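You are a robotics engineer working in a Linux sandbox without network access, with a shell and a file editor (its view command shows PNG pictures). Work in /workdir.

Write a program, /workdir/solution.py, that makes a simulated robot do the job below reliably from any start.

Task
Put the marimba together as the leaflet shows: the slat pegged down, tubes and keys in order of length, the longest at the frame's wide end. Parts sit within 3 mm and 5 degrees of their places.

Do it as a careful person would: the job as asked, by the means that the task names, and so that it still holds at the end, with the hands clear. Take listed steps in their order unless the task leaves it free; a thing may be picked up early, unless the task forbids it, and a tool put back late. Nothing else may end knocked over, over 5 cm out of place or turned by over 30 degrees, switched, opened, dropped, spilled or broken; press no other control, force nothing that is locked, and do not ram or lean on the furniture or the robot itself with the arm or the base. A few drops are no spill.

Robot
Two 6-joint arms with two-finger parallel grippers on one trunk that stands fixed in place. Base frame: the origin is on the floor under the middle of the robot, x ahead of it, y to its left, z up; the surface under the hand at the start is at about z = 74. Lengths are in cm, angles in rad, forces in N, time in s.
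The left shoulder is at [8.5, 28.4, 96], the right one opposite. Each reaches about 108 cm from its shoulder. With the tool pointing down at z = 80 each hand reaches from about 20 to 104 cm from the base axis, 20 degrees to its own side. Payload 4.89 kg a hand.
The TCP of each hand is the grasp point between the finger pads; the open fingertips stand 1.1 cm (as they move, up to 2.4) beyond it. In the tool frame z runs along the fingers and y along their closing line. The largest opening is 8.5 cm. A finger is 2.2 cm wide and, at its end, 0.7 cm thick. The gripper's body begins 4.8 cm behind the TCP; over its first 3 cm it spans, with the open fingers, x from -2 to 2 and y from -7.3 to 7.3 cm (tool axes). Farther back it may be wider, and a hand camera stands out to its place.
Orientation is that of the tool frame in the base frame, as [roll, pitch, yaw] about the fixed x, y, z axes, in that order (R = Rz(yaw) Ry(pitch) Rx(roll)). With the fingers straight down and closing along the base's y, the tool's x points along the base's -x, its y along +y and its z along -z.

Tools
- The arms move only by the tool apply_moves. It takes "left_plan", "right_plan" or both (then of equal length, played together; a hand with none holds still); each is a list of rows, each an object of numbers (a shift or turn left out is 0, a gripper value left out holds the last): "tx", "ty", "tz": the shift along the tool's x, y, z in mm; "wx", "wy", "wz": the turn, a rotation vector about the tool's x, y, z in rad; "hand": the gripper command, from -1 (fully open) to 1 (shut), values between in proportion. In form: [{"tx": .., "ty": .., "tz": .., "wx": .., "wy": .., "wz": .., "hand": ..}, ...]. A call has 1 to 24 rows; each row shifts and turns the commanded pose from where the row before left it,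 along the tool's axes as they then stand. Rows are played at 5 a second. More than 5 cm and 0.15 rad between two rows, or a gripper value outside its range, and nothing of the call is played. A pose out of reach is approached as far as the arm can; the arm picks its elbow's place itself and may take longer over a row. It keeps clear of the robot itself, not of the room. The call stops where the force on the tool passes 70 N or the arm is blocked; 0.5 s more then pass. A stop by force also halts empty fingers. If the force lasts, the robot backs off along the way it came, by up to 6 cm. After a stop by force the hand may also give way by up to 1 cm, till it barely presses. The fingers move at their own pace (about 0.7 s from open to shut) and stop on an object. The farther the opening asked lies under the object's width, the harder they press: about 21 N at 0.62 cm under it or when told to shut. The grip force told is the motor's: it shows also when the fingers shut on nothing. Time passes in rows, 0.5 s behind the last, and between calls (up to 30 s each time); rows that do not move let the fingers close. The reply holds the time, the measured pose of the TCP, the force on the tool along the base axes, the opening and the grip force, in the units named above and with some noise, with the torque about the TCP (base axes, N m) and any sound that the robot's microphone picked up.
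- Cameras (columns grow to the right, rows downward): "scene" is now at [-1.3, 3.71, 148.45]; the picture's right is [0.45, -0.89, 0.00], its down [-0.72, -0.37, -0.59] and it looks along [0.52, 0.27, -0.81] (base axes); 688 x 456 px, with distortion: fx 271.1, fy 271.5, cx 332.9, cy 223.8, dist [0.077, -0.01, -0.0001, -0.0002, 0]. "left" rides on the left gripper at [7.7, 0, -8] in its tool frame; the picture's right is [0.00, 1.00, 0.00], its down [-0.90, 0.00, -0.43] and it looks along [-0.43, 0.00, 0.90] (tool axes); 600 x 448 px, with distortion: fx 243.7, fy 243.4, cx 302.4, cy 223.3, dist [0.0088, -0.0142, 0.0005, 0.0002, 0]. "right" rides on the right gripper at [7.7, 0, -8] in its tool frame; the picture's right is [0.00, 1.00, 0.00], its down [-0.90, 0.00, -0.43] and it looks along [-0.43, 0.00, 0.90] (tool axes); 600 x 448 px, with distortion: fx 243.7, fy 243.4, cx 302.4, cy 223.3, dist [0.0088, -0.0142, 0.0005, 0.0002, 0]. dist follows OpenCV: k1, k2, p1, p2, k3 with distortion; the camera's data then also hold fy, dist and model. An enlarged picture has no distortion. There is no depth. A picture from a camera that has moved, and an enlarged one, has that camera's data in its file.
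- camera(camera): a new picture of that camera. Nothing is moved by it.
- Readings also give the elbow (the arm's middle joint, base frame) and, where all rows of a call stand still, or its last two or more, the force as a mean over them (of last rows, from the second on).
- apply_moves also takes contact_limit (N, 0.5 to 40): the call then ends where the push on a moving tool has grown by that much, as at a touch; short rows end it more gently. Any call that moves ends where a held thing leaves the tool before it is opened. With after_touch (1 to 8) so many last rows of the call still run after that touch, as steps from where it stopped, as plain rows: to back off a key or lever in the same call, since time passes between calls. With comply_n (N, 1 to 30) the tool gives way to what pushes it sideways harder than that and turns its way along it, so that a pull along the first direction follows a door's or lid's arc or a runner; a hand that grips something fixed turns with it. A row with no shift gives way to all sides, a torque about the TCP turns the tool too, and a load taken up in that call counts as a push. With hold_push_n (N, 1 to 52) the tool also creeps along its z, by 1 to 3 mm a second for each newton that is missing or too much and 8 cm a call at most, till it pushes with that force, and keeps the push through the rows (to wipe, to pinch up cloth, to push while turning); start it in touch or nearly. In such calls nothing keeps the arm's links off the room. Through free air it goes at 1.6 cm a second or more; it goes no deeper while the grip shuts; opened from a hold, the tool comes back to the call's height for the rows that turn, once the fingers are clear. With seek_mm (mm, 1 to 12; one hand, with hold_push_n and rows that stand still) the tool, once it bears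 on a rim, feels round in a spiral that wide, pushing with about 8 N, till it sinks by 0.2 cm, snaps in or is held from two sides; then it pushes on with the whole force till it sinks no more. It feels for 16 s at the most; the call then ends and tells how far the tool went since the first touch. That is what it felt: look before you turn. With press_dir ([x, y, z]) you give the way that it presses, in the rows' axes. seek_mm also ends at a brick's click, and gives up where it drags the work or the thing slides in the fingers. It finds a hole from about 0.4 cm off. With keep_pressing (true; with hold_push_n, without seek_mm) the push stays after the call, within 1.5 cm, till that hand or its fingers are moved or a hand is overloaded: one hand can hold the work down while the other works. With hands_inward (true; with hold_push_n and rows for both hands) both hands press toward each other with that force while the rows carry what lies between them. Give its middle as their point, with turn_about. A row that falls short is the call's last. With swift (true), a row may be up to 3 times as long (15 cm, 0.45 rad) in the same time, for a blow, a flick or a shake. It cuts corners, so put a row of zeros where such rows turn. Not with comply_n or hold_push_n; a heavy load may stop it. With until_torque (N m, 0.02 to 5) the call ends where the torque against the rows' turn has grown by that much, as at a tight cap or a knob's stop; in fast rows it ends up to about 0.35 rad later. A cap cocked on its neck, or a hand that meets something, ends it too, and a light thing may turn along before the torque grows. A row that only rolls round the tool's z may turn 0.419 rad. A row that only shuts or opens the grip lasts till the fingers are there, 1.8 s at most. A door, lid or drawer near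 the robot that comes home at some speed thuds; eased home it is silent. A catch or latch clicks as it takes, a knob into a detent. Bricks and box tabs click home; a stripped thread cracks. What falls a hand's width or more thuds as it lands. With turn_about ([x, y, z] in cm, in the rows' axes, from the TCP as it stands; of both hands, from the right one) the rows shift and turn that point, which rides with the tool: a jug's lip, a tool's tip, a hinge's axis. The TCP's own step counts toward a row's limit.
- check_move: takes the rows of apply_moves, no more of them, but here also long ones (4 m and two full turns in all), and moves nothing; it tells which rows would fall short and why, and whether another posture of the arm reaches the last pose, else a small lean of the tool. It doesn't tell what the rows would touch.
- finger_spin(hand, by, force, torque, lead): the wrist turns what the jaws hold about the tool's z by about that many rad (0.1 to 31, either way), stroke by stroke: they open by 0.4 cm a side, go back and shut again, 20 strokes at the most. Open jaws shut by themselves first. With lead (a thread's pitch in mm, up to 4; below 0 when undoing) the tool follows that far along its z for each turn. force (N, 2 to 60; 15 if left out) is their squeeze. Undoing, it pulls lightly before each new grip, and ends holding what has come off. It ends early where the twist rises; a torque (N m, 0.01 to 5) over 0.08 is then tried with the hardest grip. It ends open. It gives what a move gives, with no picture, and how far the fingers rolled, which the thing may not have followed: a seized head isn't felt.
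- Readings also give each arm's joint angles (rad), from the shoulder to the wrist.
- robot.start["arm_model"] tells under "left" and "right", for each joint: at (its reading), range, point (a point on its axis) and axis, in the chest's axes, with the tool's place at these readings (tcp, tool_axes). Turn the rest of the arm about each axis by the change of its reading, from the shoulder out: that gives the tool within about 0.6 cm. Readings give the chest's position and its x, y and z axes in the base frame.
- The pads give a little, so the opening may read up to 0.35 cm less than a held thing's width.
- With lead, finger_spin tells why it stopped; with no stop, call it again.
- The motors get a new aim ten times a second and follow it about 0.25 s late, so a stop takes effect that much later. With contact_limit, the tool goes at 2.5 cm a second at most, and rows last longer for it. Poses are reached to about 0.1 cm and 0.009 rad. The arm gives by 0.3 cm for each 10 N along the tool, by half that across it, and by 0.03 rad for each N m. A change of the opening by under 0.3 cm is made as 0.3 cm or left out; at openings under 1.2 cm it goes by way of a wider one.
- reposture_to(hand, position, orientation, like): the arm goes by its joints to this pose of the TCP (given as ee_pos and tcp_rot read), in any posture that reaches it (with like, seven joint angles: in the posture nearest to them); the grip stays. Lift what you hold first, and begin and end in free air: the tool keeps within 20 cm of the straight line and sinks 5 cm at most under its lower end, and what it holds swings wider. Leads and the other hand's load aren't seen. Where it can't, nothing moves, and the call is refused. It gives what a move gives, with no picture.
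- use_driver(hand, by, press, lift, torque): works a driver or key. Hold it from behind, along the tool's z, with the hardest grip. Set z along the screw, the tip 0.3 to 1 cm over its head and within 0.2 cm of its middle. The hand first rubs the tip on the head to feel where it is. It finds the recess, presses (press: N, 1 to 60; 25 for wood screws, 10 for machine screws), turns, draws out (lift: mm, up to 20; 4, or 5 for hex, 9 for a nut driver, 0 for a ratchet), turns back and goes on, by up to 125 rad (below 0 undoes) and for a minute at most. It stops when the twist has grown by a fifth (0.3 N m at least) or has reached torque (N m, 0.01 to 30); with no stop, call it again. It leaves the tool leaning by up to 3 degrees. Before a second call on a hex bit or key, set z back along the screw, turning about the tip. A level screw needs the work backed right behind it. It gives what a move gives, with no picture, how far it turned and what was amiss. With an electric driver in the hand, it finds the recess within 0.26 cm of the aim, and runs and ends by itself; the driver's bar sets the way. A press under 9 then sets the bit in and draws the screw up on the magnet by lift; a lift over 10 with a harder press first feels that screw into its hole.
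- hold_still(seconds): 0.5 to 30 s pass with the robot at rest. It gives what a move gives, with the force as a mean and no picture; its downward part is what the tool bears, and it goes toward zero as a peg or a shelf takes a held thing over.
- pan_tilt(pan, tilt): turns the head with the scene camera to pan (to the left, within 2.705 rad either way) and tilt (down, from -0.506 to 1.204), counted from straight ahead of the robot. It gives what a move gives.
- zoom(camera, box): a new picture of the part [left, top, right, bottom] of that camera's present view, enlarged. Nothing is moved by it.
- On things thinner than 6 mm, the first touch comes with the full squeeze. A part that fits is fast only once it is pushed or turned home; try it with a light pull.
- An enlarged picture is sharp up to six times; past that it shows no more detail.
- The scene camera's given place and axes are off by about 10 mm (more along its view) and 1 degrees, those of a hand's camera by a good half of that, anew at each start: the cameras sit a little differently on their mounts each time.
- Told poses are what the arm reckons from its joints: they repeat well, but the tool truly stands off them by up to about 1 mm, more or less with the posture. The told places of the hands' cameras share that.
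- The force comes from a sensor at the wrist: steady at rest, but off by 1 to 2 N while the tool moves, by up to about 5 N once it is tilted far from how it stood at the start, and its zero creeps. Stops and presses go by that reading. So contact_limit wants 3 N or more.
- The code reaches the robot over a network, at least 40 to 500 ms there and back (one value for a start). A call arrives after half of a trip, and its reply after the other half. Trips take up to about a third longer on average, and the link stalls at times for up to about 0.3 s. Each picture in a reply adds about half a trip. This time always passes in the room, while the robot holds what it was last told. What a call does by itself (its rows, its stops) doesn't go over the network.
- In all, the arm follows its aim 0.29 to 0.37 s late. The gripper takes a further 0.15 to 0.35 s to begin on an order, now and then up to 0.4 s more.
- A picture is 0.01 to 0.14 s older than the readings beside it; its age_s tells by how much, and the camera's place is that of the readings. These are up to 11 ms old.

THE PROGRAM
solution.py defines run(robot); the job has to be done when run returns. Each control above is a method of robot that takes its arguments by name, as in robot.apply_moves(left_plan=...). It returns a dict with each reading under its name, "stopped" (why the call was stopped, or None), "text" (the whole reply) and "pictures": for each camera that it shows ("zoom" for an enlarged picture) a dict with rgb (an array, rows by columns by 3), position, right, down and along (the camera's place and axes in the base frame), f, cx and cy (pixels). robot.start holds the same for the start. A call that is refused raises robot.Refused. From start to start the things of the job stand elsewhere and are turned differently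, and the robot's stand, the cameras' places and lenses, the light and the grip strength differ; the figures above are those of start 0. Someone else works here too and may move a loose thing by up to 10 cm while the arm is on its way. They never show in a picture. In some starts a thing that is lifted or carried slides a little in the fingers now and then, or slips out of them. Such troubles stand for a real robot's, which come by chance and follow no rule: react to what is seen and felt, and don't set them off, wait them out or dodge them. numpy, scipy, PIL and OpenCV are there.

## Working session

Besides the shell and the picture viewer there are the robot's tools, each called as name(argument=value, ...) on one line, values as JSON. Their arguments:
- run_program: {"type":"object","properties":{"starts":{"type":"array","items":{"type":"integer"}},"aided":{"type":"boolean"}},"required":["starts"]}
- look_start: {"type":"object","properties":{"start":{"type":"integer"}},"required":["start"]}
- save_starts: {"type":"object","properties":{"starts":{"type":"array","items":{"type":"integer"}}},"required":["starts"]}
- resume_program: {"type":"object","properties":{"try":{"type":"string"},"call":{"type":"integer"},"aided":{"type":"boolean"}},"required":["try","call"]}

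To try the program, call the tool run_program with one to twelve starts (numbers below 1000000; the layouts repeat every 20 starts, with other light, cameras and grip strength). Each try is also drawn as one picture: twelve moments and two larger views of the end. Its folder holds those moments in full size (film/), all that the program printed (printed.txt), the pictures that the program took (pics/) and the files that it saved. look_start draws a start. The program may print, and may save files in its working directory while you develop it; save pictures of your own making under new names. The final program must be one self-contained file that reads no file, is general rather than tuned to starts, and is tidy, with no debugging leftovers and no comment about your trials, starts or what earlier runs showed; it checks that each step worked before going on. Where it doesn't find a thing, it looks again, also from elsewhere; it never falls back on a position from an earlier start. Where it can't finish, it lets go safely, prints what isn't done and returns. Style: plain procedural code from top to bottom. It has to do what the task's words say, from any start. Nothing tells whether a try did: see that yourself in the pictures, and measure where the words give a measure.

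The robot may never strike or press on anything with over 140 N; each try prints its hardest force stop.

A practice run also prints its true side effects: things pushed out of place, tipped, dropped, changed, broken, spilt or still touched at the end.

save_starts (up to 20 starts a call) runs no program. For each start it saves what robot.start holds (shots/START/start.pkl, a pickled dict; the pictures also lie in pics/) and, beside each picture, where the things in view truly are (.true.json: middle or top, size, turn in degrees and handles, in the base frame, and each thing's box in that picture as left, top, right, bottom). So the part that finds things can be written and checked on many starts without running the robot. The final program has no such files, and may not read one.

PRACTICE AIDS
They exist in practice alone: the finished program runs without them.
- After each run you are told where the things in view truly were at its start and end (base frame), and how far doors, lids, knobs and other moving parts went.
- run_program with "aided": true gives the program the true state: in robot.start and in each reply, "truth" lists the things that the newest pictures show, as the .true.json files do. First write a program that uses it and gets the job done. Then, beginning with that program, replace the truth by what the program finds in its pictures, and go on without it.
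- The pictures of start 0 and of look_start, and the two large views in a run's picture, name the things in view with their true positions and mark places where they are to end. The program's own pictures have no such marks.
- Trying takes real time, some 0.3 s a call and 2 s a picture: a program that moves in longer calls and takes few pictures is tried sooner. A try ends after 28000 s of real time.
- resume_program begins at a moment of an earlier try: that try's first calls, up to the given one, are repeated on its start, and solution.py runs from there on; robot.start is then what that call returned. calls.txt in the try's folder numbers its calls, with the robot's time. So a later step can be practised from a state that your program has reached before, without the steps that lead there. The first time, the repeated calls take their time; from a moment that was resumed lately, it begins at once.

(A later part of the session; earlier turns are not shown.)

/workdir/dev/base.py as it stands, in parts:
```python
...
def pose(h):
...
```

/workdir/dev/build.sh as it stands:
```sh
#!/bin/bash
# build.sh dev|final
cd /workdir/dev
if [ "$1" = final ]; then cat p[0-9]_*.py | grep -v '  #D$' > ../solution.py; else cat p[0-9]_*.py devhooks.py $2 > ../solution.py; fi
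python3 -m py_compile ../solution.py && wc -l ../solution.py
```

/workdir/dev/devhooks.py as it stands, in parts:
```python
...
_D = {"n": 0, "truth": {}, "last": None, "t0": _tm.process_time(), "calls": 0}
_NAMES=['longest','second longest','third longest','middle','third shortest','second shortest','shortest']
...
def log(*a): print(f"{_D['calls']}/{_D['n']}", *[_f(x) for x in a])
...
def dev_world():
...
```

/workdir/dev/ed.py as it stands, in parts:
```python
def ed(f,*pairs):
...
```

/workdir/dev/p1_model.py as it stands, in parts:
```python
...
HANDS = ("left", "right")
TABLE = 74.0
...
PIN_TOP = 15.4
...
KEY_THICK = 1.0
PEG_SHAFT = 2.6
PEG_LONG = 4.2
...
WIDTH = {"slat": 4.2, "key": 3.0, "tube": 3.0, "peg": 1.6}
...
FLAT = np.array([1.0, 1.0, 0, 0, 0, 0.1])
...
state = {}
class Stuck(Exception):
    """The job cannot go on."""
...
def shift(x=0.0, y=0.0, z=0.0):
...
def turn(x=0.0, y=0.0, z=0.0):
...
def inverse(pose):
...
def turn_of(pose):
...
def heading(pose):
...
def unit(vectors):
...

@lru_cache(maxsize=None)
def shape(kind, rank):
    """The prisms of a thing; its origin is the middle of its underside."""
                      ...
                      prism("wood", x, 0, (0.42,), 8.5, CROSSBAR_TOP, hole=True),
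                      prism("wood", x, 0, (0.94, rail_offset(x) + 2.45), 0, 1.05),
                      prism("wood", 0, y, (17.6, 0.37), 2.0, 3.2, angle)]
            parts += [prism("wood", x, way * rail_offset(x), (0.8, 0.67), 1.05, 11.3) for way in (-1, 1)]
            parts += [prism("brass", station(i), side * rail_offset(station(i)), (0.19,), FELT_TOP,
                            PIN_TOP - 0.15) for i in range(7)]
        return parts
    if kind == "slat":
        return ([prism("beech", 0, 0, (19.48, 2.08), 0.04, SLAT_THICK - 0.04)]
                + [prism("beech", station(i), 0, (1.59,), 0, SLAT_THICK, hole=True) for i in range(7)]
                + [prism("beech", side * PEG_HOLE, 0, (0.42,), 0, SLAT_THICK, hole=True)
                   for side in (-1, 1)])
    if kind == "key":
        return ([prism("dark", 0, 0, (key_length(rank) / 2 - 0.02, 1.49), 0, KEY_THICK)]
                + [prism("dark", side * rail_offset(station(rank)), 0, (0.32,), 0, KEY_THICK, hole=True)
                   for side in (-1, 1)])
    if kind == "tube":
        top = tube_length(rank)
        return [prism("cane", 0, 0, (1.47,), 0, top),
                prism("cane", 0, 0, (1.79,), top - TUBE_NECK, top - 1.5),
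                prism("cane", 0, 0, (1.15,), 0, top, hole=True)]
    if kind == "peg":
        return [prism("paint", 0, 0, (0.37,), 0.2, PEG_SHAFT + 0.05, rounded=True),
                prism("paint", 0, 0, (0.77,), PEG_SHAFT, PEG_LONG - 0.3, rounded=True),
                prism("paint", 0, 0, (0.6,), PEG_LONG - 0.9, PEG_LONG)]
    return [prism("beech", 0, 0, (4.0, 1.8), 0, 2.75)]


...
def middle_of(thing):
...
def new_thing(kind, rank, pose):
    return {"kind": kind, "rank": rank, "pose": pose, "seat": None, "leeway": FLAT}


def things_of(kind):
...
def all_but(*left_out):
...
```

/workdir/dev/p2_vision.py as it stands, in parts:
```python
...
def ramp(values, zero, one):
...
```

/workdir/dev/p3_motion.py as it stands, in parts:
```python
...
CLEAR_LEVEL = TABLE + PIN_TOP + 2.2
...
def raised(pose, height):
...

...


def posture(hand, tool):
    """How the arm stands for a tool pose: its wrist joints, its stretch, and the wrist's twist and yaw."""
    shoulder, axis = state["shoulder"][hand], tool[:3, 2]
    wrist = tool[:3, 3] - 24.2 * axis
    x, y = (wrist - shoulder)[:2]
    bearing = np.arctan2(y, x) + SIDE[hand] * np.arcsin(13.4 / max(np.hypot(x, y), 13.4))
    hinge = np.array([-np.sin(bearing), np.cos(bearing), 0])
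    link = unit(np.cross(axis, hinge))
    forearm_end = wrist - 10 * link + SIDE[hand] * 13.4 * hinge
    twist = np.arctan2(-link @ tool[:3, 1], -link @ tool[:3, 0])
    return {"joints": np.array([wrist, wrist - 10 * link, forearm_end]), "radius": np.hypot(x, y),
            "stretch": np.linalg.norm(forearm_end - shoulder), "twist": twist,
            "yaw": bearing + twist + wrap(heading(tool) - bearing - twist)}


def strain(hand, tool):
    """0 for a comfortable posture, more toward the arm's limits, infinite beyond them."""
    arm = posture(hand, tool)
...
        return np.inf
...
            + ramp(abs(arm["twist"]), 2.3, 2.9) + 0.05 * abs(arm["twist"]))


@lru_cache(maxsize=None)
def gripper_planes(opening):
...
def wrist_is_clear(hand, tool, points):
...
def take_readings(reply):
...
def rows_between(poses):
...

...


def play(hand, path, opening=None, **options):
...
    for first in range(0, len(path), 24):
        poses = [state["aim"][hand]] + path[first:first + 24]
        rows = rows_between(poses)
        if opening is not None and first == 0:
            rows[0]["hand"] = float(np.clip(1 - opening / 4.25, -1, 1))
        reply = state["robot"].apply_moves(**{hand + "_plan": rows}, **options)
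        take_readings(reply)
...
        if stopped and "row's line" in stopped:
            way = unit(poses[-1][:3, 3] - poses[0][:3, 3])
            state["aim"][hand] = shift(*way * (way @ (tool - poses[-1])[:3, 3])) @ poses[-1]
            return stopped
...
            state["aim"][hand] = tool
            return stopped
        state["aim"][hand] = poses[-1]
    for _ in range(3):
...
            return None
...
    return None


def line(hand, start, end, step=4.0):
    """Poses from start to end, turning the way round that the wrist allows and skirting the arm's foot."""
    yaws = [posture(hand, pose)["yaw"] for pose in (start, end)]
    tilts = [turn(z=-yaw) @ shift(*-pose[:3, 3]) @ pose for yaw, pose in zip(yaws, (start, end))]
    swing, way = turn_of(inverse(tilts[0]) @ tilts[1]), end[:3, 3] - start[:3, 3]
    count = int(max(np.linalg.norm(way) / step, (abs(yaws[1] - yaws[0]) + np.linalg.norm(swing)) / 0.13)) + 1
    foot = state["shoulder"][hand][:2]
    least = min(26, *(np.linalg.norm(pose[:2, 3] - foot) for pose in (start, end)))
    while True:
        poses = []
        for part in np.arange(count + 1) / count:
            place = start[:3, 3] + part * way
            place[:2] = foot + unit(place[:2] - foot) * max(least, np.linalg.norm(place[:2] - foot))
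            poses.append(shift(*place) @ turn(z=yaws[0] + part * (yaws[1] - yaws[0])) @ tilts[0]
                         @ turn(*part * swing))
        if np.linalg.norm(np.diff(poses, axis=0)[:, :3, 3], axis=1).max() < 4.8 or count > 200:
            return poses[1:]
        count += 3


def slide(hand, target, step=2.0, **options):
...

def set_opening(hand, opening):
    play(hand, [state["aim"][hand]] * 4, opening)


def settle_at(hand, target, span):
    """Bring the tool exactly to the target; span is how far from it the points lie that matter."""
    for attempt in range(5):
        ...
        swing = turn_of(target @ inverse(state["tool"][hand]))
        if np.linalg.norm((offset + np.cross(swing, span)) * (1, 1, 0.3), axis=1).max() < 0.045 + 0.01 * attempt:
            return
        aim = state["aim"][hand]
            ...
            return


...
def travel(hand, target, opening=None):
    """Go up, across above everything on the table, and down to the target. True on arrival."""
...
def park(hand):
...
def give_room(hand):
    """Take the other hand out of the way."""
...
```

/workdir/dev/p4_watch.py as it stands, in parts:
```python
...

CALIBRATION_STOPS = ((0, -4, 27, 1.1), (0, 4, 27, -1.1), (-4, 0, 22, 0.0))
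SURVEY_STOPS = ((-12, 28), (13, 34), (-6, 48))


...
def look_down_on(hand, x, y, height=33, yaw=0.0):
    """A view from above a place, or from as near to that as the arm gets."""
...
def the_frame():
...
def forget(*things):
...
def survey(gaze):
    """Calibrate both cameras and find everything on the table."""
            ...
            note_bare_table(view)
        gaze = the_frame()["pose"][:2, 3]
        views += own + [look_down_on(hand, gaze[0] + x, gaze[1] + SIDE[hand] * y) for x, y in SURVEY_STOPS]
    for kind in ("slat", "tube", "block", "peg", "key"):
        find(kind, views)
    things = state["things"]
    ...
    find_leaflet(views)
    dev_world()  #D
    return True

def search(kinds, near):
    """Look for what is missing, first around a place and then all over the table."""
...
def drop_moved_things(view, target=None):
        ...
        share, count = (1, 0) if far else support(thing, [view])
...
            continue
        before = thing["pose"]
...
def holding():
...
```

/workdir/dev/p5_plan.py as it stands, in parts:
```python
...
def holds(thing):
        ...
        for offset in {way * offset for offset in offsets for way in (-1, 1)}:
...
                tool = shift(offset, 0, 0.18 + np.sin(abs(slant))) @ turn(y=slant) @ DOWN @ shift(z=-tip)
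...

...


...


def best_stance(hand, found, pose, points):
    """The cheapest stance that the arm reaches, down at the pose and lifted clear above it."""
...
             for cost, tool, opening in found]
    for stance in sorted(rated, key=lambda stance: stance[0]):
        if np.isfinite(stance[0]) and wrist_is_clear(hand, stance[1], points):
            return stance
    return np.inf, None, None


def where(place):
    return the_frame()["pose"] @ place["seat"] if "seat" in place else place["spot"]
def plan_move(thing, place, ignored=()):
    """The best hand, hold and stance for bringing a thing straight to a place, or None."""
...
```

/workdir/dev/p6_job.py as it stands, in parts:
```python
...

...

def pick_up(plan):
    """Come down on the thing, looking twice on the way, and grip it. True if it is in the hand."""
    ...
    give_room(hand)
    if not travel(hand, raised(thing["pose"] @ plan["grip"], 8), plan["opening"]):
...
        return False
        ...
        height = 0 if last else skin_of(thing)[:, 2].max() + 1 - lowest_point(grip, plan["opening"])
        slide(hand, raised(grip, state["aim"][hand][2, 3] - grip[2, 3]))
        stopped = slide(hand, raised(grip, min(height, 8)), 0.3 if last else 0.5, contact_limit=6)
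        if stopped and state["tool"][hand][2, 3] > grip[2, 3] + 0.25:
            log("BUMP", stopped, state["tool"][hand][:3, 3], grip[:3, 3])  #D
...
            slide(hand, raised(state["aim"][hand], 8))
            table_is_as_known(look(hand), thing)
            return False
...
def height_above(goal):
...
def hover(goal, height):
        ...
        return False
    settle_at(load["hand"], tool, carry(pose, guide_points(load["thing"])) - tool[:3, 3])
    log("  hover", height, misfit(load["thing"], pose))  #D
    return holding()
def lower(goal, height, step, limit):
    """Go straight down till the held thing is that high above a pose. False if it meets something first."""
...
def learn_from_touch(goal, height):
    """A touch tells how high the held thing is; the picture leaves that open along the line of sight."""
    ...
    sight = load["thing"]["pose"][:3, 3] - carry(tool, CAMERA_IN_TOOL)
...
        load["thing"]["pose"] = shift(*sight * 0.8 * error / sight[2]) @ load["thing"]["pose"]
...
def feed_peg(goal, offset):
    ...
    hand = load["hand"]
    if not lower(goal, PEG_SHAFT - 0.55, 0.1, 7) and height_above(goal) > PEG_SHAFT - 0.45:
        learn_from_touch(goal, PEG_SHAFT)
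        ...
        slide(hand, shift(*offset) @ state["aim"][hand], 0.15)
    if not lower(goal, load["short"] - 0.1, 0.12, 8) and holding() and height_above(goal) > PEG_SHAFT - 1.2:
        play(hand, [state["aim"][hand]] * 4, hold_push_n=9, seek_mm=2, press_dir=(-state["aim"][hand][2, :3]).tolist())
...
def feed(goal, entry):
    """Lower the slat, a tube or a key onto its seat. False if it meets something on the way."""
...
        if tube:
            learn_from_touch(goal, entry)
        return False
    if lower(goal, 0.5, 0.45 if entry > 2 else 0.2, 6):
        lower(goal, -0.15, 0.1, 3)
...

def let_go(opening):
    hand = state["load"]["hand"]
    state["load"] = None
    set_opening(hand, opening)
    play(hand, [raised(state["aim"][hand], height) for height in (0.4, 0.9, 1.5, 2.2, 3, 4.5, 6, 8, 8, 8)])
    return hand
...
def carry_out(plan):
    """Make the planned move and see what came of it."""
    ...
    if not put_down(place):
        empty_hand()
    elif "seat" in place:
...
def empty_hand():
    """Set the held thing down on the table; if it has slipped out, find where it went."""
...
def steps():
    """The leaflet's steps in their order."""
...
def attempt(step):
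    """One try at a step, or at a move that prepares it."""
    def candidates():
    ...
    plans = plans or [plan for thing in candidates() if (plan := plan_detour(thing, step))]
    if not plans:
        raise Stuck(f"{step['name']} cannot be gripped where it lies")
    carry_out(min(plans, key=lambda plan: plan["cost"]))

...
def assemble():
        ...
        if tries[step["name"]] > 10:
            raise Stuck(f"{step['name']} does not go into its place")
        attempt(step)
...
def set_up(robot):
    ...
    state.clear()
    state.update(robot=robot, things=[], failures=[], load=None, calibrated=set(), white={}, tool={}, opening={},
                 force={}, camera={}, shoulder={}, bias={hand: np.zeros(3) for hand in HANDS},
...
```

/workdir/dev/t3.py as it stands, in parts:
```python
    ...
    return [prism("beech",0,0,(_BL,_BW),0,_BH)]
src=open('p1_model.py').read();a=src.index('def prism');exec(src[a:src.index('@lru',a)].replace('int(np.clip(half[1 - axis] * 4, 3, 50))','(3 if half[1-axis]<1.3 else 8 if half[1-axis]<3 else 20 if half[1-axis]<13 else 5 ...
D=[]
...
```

View /workdir/pics/a.jpg

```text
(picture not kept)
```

```bash
cd /workdir/dev; cat ed.py; cat > /tmp/e.py <<'EOF'
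from ed import ed
ed('p1_model.py',"SLAT_THICK = 0.8","SLAT_THICK = 0.9","PEG_SHAFT = 2.5","PEG_SHAFT = 2.6",
 '(19.48, 2.08), 0, SLAT_THICK)','(19.48, 2.08), 0.04, SLAT_THICK - 0.04)',
 '0.2, PEG_SHAFT + 0.15, rounded','0.2, PEG_SHAFT + 0.05, rounded','PEG_SHAFT + 0.1, PEG_LONG - 0.3','PEG_SHAFT, PEG_LONG - 0.3',
 ', "leeway": FLAT, "failed": []}',', "leeway": FLAT}')
ed('p3_motion.py',('def strain(','@lru_cache(maxsize=None)\ndef gripper_planes'),'''def strain(hand, tool):
    """0 for a comfortable posture, more toward the arm's limits, infinite beyond them."""
    arm = posture(hand, tool)
    other_foot = state["shoulder"][other_hand(hand)][:2]
    apart = min(np.linalg.norm(point[:2] - other_foot) for point in (tool[:3, 3], arm["joints"][0]))
    if not (15.6 < arm["stretch"] < 80.5 and arm["radius"] > 17.5 and abs(arm["twist"]) < 2.85 and apart > 28.5):
        return np.inf
    return (2 * ramp(arm["stretch"], 75, 81) + 2 * ramp(arm["stretch"], 21, 15) + 2 * ramp(apart, 34, 28)
            + ramp(abs(arm["twist"]), 2.3, 2.9) + 0.05 * abs(arm["twist"]))


''',
'def posture(hand, tool):','def other_hand(hand):\n    return HANDS[1 - HANDS.index(hand)]\n\n\ndef posture(hand, tool):',
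'    park(HANDS[1 - HANDS.index(hand)])','    park(other_hand(hand))',
' + state["felt"] + ',' + ',
('def play(','def line('),'''def is_near(one, other, distance, angle):
    apart = inverse(one) @ other
    return np.linalg.norm(apart[:3, 3]) < distance and np.linalg.norm(turn_of(apart)) < angle


def play(hand, path, opening=None, **options):
    """Take the tool through the poses and let it come to rest. Returns why it stopped short, or None."""
    for first in range(0, len(path), 24):
        poses = [state["aim"][hand]] + path[first:first + 24]
        rows = rows_between(poses)
        if opening is not None and first == 0:
            rows[0]["hand"] = float(np.clip(1 - opening / 4.25, -1, 1))
        reply = state["robot"].apply_moves(**{hand + "_plan": rows}, **options)
        take_readings(reply)
        tool = state["tool"][hand]
        stopped = reply["stopped"] or ("out of reach" if "out of reach" in reply["text"] else None)
        if stopped and "row's line" in stopped:
            way = unit(poses[-1][:3, 3] - poses[0][:3, 3])
            state["aim"][hand] = shift(*way * (way @ (tool - poses[-1])[:3, 3])) @ poses[-1]
            return stopped
        if stopped or "hold_push_n" in options:
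            state["aim"][hand] = tool
            return stopped
        state["aim"][hand] = poses[-1]
    for _ in range(3):
        if is_near(state["aim"][hand], state["tool"][hand], 0.3, 0.025):
            return None
        take_readings(state["robot"].hold_still(seconds=0.5))
        log("  waited", (inverse(state["aim"][hand]) @ state["tool"][hand])[:3, 3])  #D
    state["aim"][hand] = state["tool"][hand]
    return None


''')
ed('p4_watch.py','''        if thing is not target and (count < 40 or share > 0.7):
            continue''','''        if count < 20 or (thing is not target and (count < 40 or share > 0.7)):
            continue''',
'CALIBRATION_STOPS = ((0, 0, 33, 0.0), (0, -4,','CALIBRATION_STOPS = ((0, -4,','CALIBRATION_STOPS[1:]','CALIBRATION_STOPS')
ed('p5_plan.py','for slant in (0, 0.15, -0.15, 0.3, -0.3):','for slant in (0, 0.15, -0.15, 0.3, -0.3, 0.45, -0.45):',
('def best_stance(','def where('),'''def note_failure(hand, tool):
    state["failures"].append((hand, tool))


def distrust(hand, tool):
    """The extra cost of a tool pose that is like ones that have failed."""
    return sum((2 + 2 * (hand == other)) * is_near(tool, failed, 2, 0.4) + (hand == other) * is_near(tool, failed, 3, 4)
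               for other, failed in state["failures"] if abs(tool - failed)[:2, 3].max() < 3)


def best_stance(hand, found, pose, points):
    """The cheapest stance that the arm reaches, down at the pose and lifted clear above it."""
    lifts = (0, max(CLEAR_LEVEL - pose[2, 3], 8))
    rated = [(cost + distrust(hand, tool) + max(strain(hand, raised(tool, lift)) for lift in lifts), tool, opening)
             for cost, tool, opening in found]
    for stance in sorted(rated, key=lambda stance: stance[0]):
        if np.isfinite(stance[0]) and wrist_is_clear(hand, stance[1], points):
            return stance
    return np.inf, None, None


''',' + 4 * thing["failed"].count(hand) - 0.6',' - 0.6')
ed('p6_job.py','''plan["opening"]):
        thing["failed"].append(hand)''','''plan["opening"]):
        note_failure(hand, thing["pose"] @ plan["grip"])''',
'''            thing["failed"].append(hand)
            slide''','''            note_failure(hand, grip)
            slide''',
'''< 0.7:
        set_opening''','''< 0.7:
        note_failure(hand, grip)
        set_opening''',
'''        thing["failed"].append(hand)
        empty_hand()''','''        empty_hand()''',
'''            let_go(opening)
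            return True
''','''            let_go(opening)
            return True
        if holding():
            note_failure(hand, tool)
''','felt=[]','failures=[]',
'PEG_SHAFT - 0.55, 0.1, 3)','PEG_SHAFT - 0.55, 0.1, 7)','0.12, 4) and holding()','0.12, 8) and holding()',
('    if entry and not lower(goal, entry - 0.8','    if lower(goal, 0.5,'),'''    tube = state["load"]["thing"]["kind"] == "tube"
    if entry and not lower(goal, entry - 0.8, 0.1, 5 if tube else 3.5) and height_above(goal) > entry - 0.45:
        if tube:
            learn_from_touch(goal, entry)
        return False
''','if 0.1 < abs(error) < 0.5:','if -0.5 < error < -0.08 or 0.25 < error < 0.5:',
'NUDGES = ((0, 0), (0, 0), (0.15, 0), (-0.15, 0), (0, 0.15), (0, -0.15), (0.3, 0), (-0.3, 0), (0, 0))',
'NUDGES = ((0, 0), (0, 0), (0.13, 0), (-0.13, 0), (0, 0.13), (0, -0.13), (0.26, 0), (-0.26, 0), (0, 0))')
EOF
PYTHONPATH=. python3 /tmp/e.py
cat > x1.py <<'EOF'

def drop_test(thing, height, speed, xy):
    plan=plan_move(thing,{"spot":shift(*xy,TABLE)@turn(z=heading(thing["pose"]))},all_but(thing,*[t for t in state["things"] if np.linalg.norm(middle_of(t)-middle_of(thing))<14]))
    hand=plan["hand"]
    if not pick_up(plan): log("no pick"); return
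    tool=state["aim"][hand]; tool=shift(*(np.r_[xy,TABLE+height]-thing["pose"][:3,3]))@tool
    way=np.array([0,np.sign(the_frame()["pose"][1,3]-xy[1])*speed,0])
    travel(hand,shift(*-5*way)@tool)
    rows=rows_between([shift(*i*way)@tool for i in range(-5,4)]); rows[1]["hand"]=1-(WIDTH[thing["kind"]]+0.8)/4.25
    state["load"]=None
    take_readings(state["robot"].apply_moves(**{hand+"_plan":rows})); state["aim"][hand]=shift(*3*way)@tool
    forget(thing); look_down_on(hand,*xy)
    name={'peg':'slat peg','tube':_NAMES[thing['rank']]+' bamboo tube'}[thing['kind']]
    log("DROP",thing["kind"],thing["rank"],height,speed,[(np.array(q["centre"])-np.r_[xy,74],q["tilt"]) for q in _D["truth"] if q["name"]==name])
    search([thing["kind"]],xy)
@guarded
def run(robot):
    set_up(robot); survey(state["centre"])
    for rank,h,sp,xy in ((0,16,0,(72,-38)),(1,16,0,(84,62)),(2,2,3,(84,-12)),(3,2,3,(72,64)),(4,8,0,(62,-40)),(5,2,0,(48,58)),(6,16,0,(46,-18))):
        drop_test([t for t in things_of("tube") if t["rank"]==rank][0],h,sp,xy)
    p=things_of("peg")
    drop_test(p[0],16,0,(52,-10))
    assemble()
EOF
./build.sh dev x1.py; grep -a WORLD ../runs/009_start2/printed.txt; python3 vw.py 009_start2 r 5 6 12 13
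```

```text
def ed(f,*pairs):
    s=open(f).read()
    for a,b in zip(pairs[::2],pairs[1::2]):
        if isinstance(a,tuple):
            i=s.index(a[0]);j=s.index(a[1],i);s=s[:i]+b+s[j:]
        else:
            assert s.count(a)==1,(s.count(a),a)
            s=s.replace(a,b)
    open(f,'w').write(s)
1747 ../solution.py
31/14 WORLD f0(62.2,16.2) s0(44.7,15.4) t4(42.5,-31.4) t1(44.6,57.8) t3(41.6,40.6) t5(42.2,47.3) t0(44.5,-12.9) t2(52.3,-9.7) t6(45.8,-23.4) b0(54.0,-23.6) p0(55.2,-17.1) p0(48.1,-30.7) k4(60.3,51.0) k2(81.7,51.2) k0(65.6,52.9) k3(66.8,-20.9) k6(60.3,-17.2) k5(72.5,-15.0) k1(52.8,57.2) l0(90.1,9.8) 20
359/81 WORLD f0(62.2,16.2) b0(54.0,-23.6) k4(60.2,51.1) k3(66.8,-20.9) k6(60.3,-17.2) k5(72.5,-15.0) l0(90.1,9.8) k2(81.6,51.2) 20
```

View /workdir/pics/a.jpg

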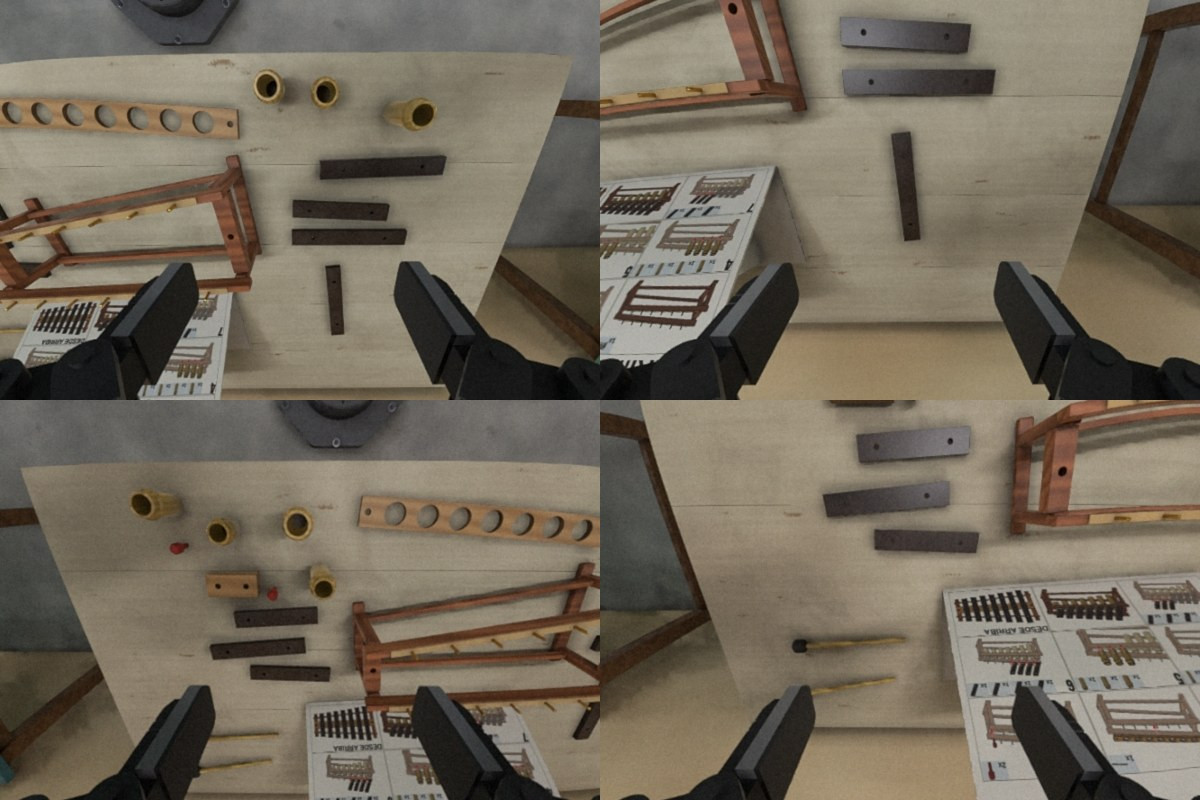

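```bash
cd /workdir/dev; python3 - <<'EOF'
from ed import ed
ed('x1.py',('    for rank,h,sp,xy','        drop_test([t'),'''    attempt(steps()[0])
    for rank,h,sp,xy in ((0,16,0,(80,-22)),(1,16,0,(74,60)),(2,2,3,(47,2)),(3,2,3,(47,30)),(4,8,0,(60,-36)),(5,2,0,(45,50)),(6,16,0,(47,-14))):
''','(52,-10))','(74,42))')
EOF
./build.sh dev x1.py
```

```text
1748 ../solution.py
```

run_program(starts=[2], aided=true)

```text
start 2: the program ran to its end; ended at 1556 s after 661 calls; force stops 0; side effects: none; picture: runs/013_start2/film.png
truly, at the start (base frame, cm): marimba frame middle [62.1, 16.3, 81.7], turned -83.0 degrees; tube slat middle [44.7, 15.5, 74.4], turned -94.0 degrees; slat peg middle [55.2, -17.0, 76.1], turned 151.0 degrees; slat peg middle [48.2, -30.6, 76.1], turned 95.0 degrees; longest bamboo tube middle [44.5, -12.9, 79.8], turned -62.0 degrees; longest marimba key middle [65.6, 53.0, 74.5], turned 0.0 degrees; second longest bamboo tube middle [44.6, 57.9, 79.3], turned 4.0 degrees; second longest marimba key middle [52.7, 57.3, 74.5], turned -178.0 degrees; third longest bamboo tube middle [52.3, -9.6, 78.9], turned -44.0 degrees; third longest marimba key middle [81.6, 51.4, 74.5], turned -84.0 degrees; middle bamboo tube middle [41.5, 40.6, 78.4], turned -99.0 degrees; middle marimba key middle [66.8, -20.7, 74.5], turned 5.0 degrees; third shortest bamboo tube middle [42.5, -31.3, 78.0], turned 155.0 degrees; third shortest marimba key middle [60.2, 51.1, 74.5], turned -3.0 degrees; second shortest bamboo tube middle [42.1, 47.4, 77.5], turned -157.0 degrees; second shortest marimba key middle [72.5, -14.8, 74.5], turned -2.0 degrees
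truly, at the end (base frame, cm): marimba frame middle [62.2, 16.3, 81.7], turned -83.0 degrees; tube slat middle [62.1, 16.2, 84.9], turned -83.0 degrees; slat peg middle [59.8, 34.5, 84.9], turned 86.0 degrees; slat peg middle [64.4, -2.0, 84.9], turned 108.0 degrees; longest bamboo tube middle [60.3, 30.5, 81.4], turned 9.0 degrees; longest marimba key middle [60.4, 30.5, 88.2], turned -82.0 degrees; second longest bamboo tube middle [60.9, 25.7, 81.8], turned -99.0 degrees; second longest marimba key middle [61.0, 25.7, 88.2], turned 97.0 degrees; third longest bamboo tube middle [61.6, 21.0, 82.3], turned -52.0 degrees; third longest marimba key middle [61.5, 21.0, 88.2], turned -83.0 degrees; middle bamboo tube middle [62.1, 16.4, 82.7], turned 150.0 degrees; middle marimba key middle [62.1, 16.2, 88.2], turned -82.0 degrees; third shortest bamboo tube middle [62.7, 11.5, 83.2], turned -133.0 degrees; third shortest marimba key middle [62.8, 11.4, 88.2], turned -83.0 degrees; second shortest bamboo tube middle [63.4, 6.7, 83.6], turned -114.0 degrees; second shortest marimba key middle [63.4, 6.6, 88.2], turned -83.0 degrees
```

```bash
cd /workdir/dev; grep -a "DROP\|found tube.* 1\.[0-9]* err\|STOP\|Stopped\|Error\|END\|search" ../runs/013*/printed.txt | cut -c1-150 | head -50; grep -ac waited ../runs/013*/printed.txt
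```

```text
73/23 DROP tube 0 16 0 [[[-0.10 -0.10 5.80] 0]]
75/24 search {'tube'} [80 -22 33 0] [[]]
89/27 DROP tube 1 16 0 [[[-0.10 0.00 5.40] 0]]
91/28 search {'tube'} [74 60 33 0] [[]]
106/31 DROP tube 2 2 3 [[[0.10 -8.80 4.90] 0]]
108/32 search {'tube'} [47 2 33 0] [[]]
122/35 DROP tube 3 2 3 [[[1.50 1.90 1.60] 88]]
124/36   found tube 3 0.89 [48.52 31.81 75.67] 1.53 err[0.02 -0.09 0.07]
124/36 search {'tube'} [47 30 33 0] [[]]
142/39 DROP tube 4 8 0 [[[0.00 0.10 4.00] 0]]
144/40 search {'tube'} [60 -36 33 0] [[]]
159/43 DROP tube 5 2 0 [[[0.00 0.00 3.60] 0]]
161/44 search {'tube'} [45 50 33 0] [[]]
175/47 DROP tube 6 16 0 []
179/48 search {'tube'} [47 -14 33 0] [[]]
198/51 DROP peg 0 16 0 [[[-0.10 0.20 2.10] 0] [[-25.80 -72.60 2.10] 0]]
200/52 search {'peg'} [74 42 33 0] [[]]
486/104 STOP left stopped in row 4 (left hand): the held thing left the tool; the commanded pose is now the measured one [65.70 52.94 86.86 1.56 0.01]
490/105 search {'key'} [65.70 53.07 33 0] [[]]
661/141 END cpu 74.46
39
```

```bash
cd /workdir/dev
grep -a waited ../runs/013*/printed.txt | head -12; cat > x1.py <<'EOF'

@guarded
def run(robot):
    print(robot.start["text"][:900])
    for i in range(6):
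        r=robot.camera(camera="left")
        print([(q["centre"],q["tilt"],q["yaw"]) for q in r["truth"] if q["name"]=="shortest bamboo tube"])
        _tm.sleep(0.4)
EOF
./build.sh dev x1.py
```

```text
129/37   waited [0.10 0.26 0.11]
130/37   waited [0.10 0.26 0.12]
131/37   waited [0.10 0.26 0.12]
193/50   waited [0.12 0.10 -0.32]
194/50   waited [0.12 0.10 -0.32]
195/50   waited [0.12 0.10 -0.32]
214/55   waited [0.09 0.03 -0.33]
215/55   waited [0.09 0.03 -0.33]
216/55   waited [0.09 0.03 -0.33]
235/58   waited [-0.15 -0.02 -0.30]
236/58   waited [-0.15 -0.02 -0.30]
237/58   waited [-0.15 -0.02 -0.30]
1732 ../solution.py
```

resume_program(try="010_start5", call=378, aided=true)

```text
start 5: the program ran to its end; ended at 841 s after 6 calls; force stops 0; side effects: none; picture: runs/014_start5/film.png
truly, at the start (base frame, cm): marimba frame middle [55.8, 13.1, 81.7], turned -88.0 degrees; tube slat middle [37.0, 14.8, 74.4], turned -103.0 degrees; slat peg middle [44.3, -18.6, 76.3], turned -88.0 degrees; slat peg middle [59.4, -32.5, 76.1], turned 130.0 degrees; longest bamboo tube middle [35.3, -18.2, 79.8], turned 125.0 degrees; longest marimba key middle [54.7, 47.8, 74.5], turned 1.0 degrees; second longest bamboo tube middle [35.4, 58.3, 79.3], turned -22.0 degrees; second longest marimba key middle [42.4, 47.7, 74.5], turned 7.0 degrees; third longest bamboo tube middle [44.2, -12.5, 78.9], turned -94.0 degrees; third longest marimba key middle [74.6, 50.7, 74.5], turned 103.0 degrees; middle bamboo tube middle [35.8, 39.0, 78.4], turned -159.0 degrees; middle marimba key middle [57.3, -18.6, 74.5], turned 11.0 degrees; third shortest bamboo tube middle [38.5, -35.0, 78.0], turned -35.0 degrees; third shortest marimba key middle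 [48.9, 50.0, 74.5], turned -1.0 degrees; second shortest bamboo tube middle [32.5, 51.7, 77.5], turned -93.0 degrees; second shortest marimba key middle [66.1, -21.1, 74.5], turned -180.0 degrees
truly, at the end (base frame, cm): marimba frame middle [55.4, 12.8, 81.7], turned -88.0 degrees; tube slat middle [55.4, 12.8, 84.9], turned -88.0 degrees; slat peg middle [54.7, 31.2, 84.9], turned -42.0 degrees; slat peg middle [56.1, -5.6, 84.9], turned 126.0 degrees; longest bamboo tube middle [35.4, -18.3, 79.8], turned 124.0 degrees; longest marimba key middle [54.7, 47.8, 74.5], turned 1.0 degrees; second longest bamboo tube middle [53.8, 21.2, 89.6], turned -152.0 degrees; second longest marimba key middle [42.4, 47.7, 74.5], turned 7.0 degrees; third longest bamboo tube middle [55.4, 17.6, 90.3], turned -16.0 degrees; third longest marimba key middle [74.6, 50.7, 74.5], turned 103.0 degrees; middle bamboo tube middle [35.8, 39.0, 78.4], turned -159.0 degrees; middle marimba key middle [57.3, -18.6, 74.5], turned 11.0 degrees; third shortest bamboo tube middle [38.5, -35.0, 78.0], turned -35.0 degrees; third shortest marimba key middle [48.9, 50.0, 74.5], turned -1.0 degrees; second shortest bamboo tube middle [32.5, 51.7, 77.5], turned -93.0 degrees; second shortest marimba key middle [66.1, -21.1, 74.5], turned -180.0 degrees
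```

```bash
cd /workdir; grep -av "^right\|^chest" runs/014*/printed.txt | cut -c1-200 | head -30
```

```text
time_s: 836.8
left_ee_pos: [55.77, -1.68, 107.26]
left_tcp_rot: [3.14, -0.002, -2.33]
left_force: [-0.4, -0.4, -0.3]
left_mean force: [-0.1, -0.13, -0.11]
left_ft_torque: [0.06, -0.07, -0.03]
left_opening: 0.0
left_grip_force: 35.8
left_joint angles: [0.517, 0.384, 0.0, 1.288, 1.669, 1.571, 1.328]
left_elbow: [19.5, 33.49, 135.39]
left joints allow a turn about the tool's z of: [4.363, -1.571]
head pan, tilt: [0.171, 0.946]
[]
[]
[]
[]
[]
[]
0/0 END cpu 0.34
                                                                                                                                                                                                        
```

```bash
cd /workdir/dev; python3 - <<'EOF'
from ed import ed
ed('p3_motion.py',('    for _ in range(3):\n        if is_near','def line('),'''    if not is_near(state["aim"][hand], state["tool"][hand], 0.35, 0.025):
        take_readings(state["robot"].hold_still(seconds=0.8))
    if not is_near(state["aim"][hand], state["tool"][hand], 0.6, 0.05):
        log("RESYNC", (inverse(state["aim"][hand]) @ state["tool"][hand])[:3, 3])  #D
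        state["aim"][hand] = state["tool"][hand]
    return None


''','def settle_at(hand, target, span):','def settle_at(hand, target, span, within):','< 0.045 + 0.01 * attempt','< within + 0.01 * attempt')
ed('p4_watch.py','''        gaze = the_frame()["pose"][:2, 3]
''','''        gaze = state["centre"] = the_frame()["pose"][:2, 3]
''','''    for kind in ("slat", "tube", "block", "peg", "key"):
        find''','''    for kind in LOOSE_KINDS:
        find''','''    dev_world()  #D
    return True''','''    search(LOOSE_KINDS, gaze)
    return True''','SURVEY_STOPS = ((-12, 28), (13, 34), (-6, 48))','SURVEY_STOPS = ((-12, 28), (13, 34), (-6, 48))\nLOOSE_KINDS = ("slat", "tube", "block", "peg", "key")')
ed('p6_job.py',' - tool[:3, 3])\n    log("  hover"',' - tool[:3, 3], 0.045)\n    log("  hover"',
'''        slide(hand, raised(grip, state["aim"][hand][2, 3] - grip[2, 3]))
''','''        above = raised(grip, state["aim"][hand][2, 3] - grip[2, 3])
        slide(hand, above)
        if last:
            settle_at(hand, above, np.zeros((1, 3)), 0.1)
        down = raised(state["aim"][hand], min(height, 8) + grip[2, 3] - state["tool"][hand][2, 3])
''','stopped = slide(hand, raised(grip, min(height, 8)), 0.3','stopped = slide(hand, down, 0.3',
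'''    if not plans:
        raise Stuck(f"{step['name']} cannot be gripped where it lies")
    carry_out(min(plans, key=lambda plan: plan["cost"]))''','''    if plans:
        carry_out(min(plans, key=lambda plan: plan["cost"]))
    else:
        log("NO PLAN", step["name"])  #D
        near = middle_of(candidates()[0])
        forget(*candidates())
        search([step["kind"]], near)''','does not go into its place','cannot be brought to its place')
EOF
./build.sh dev
```

```text
1732 ../solution.py
```

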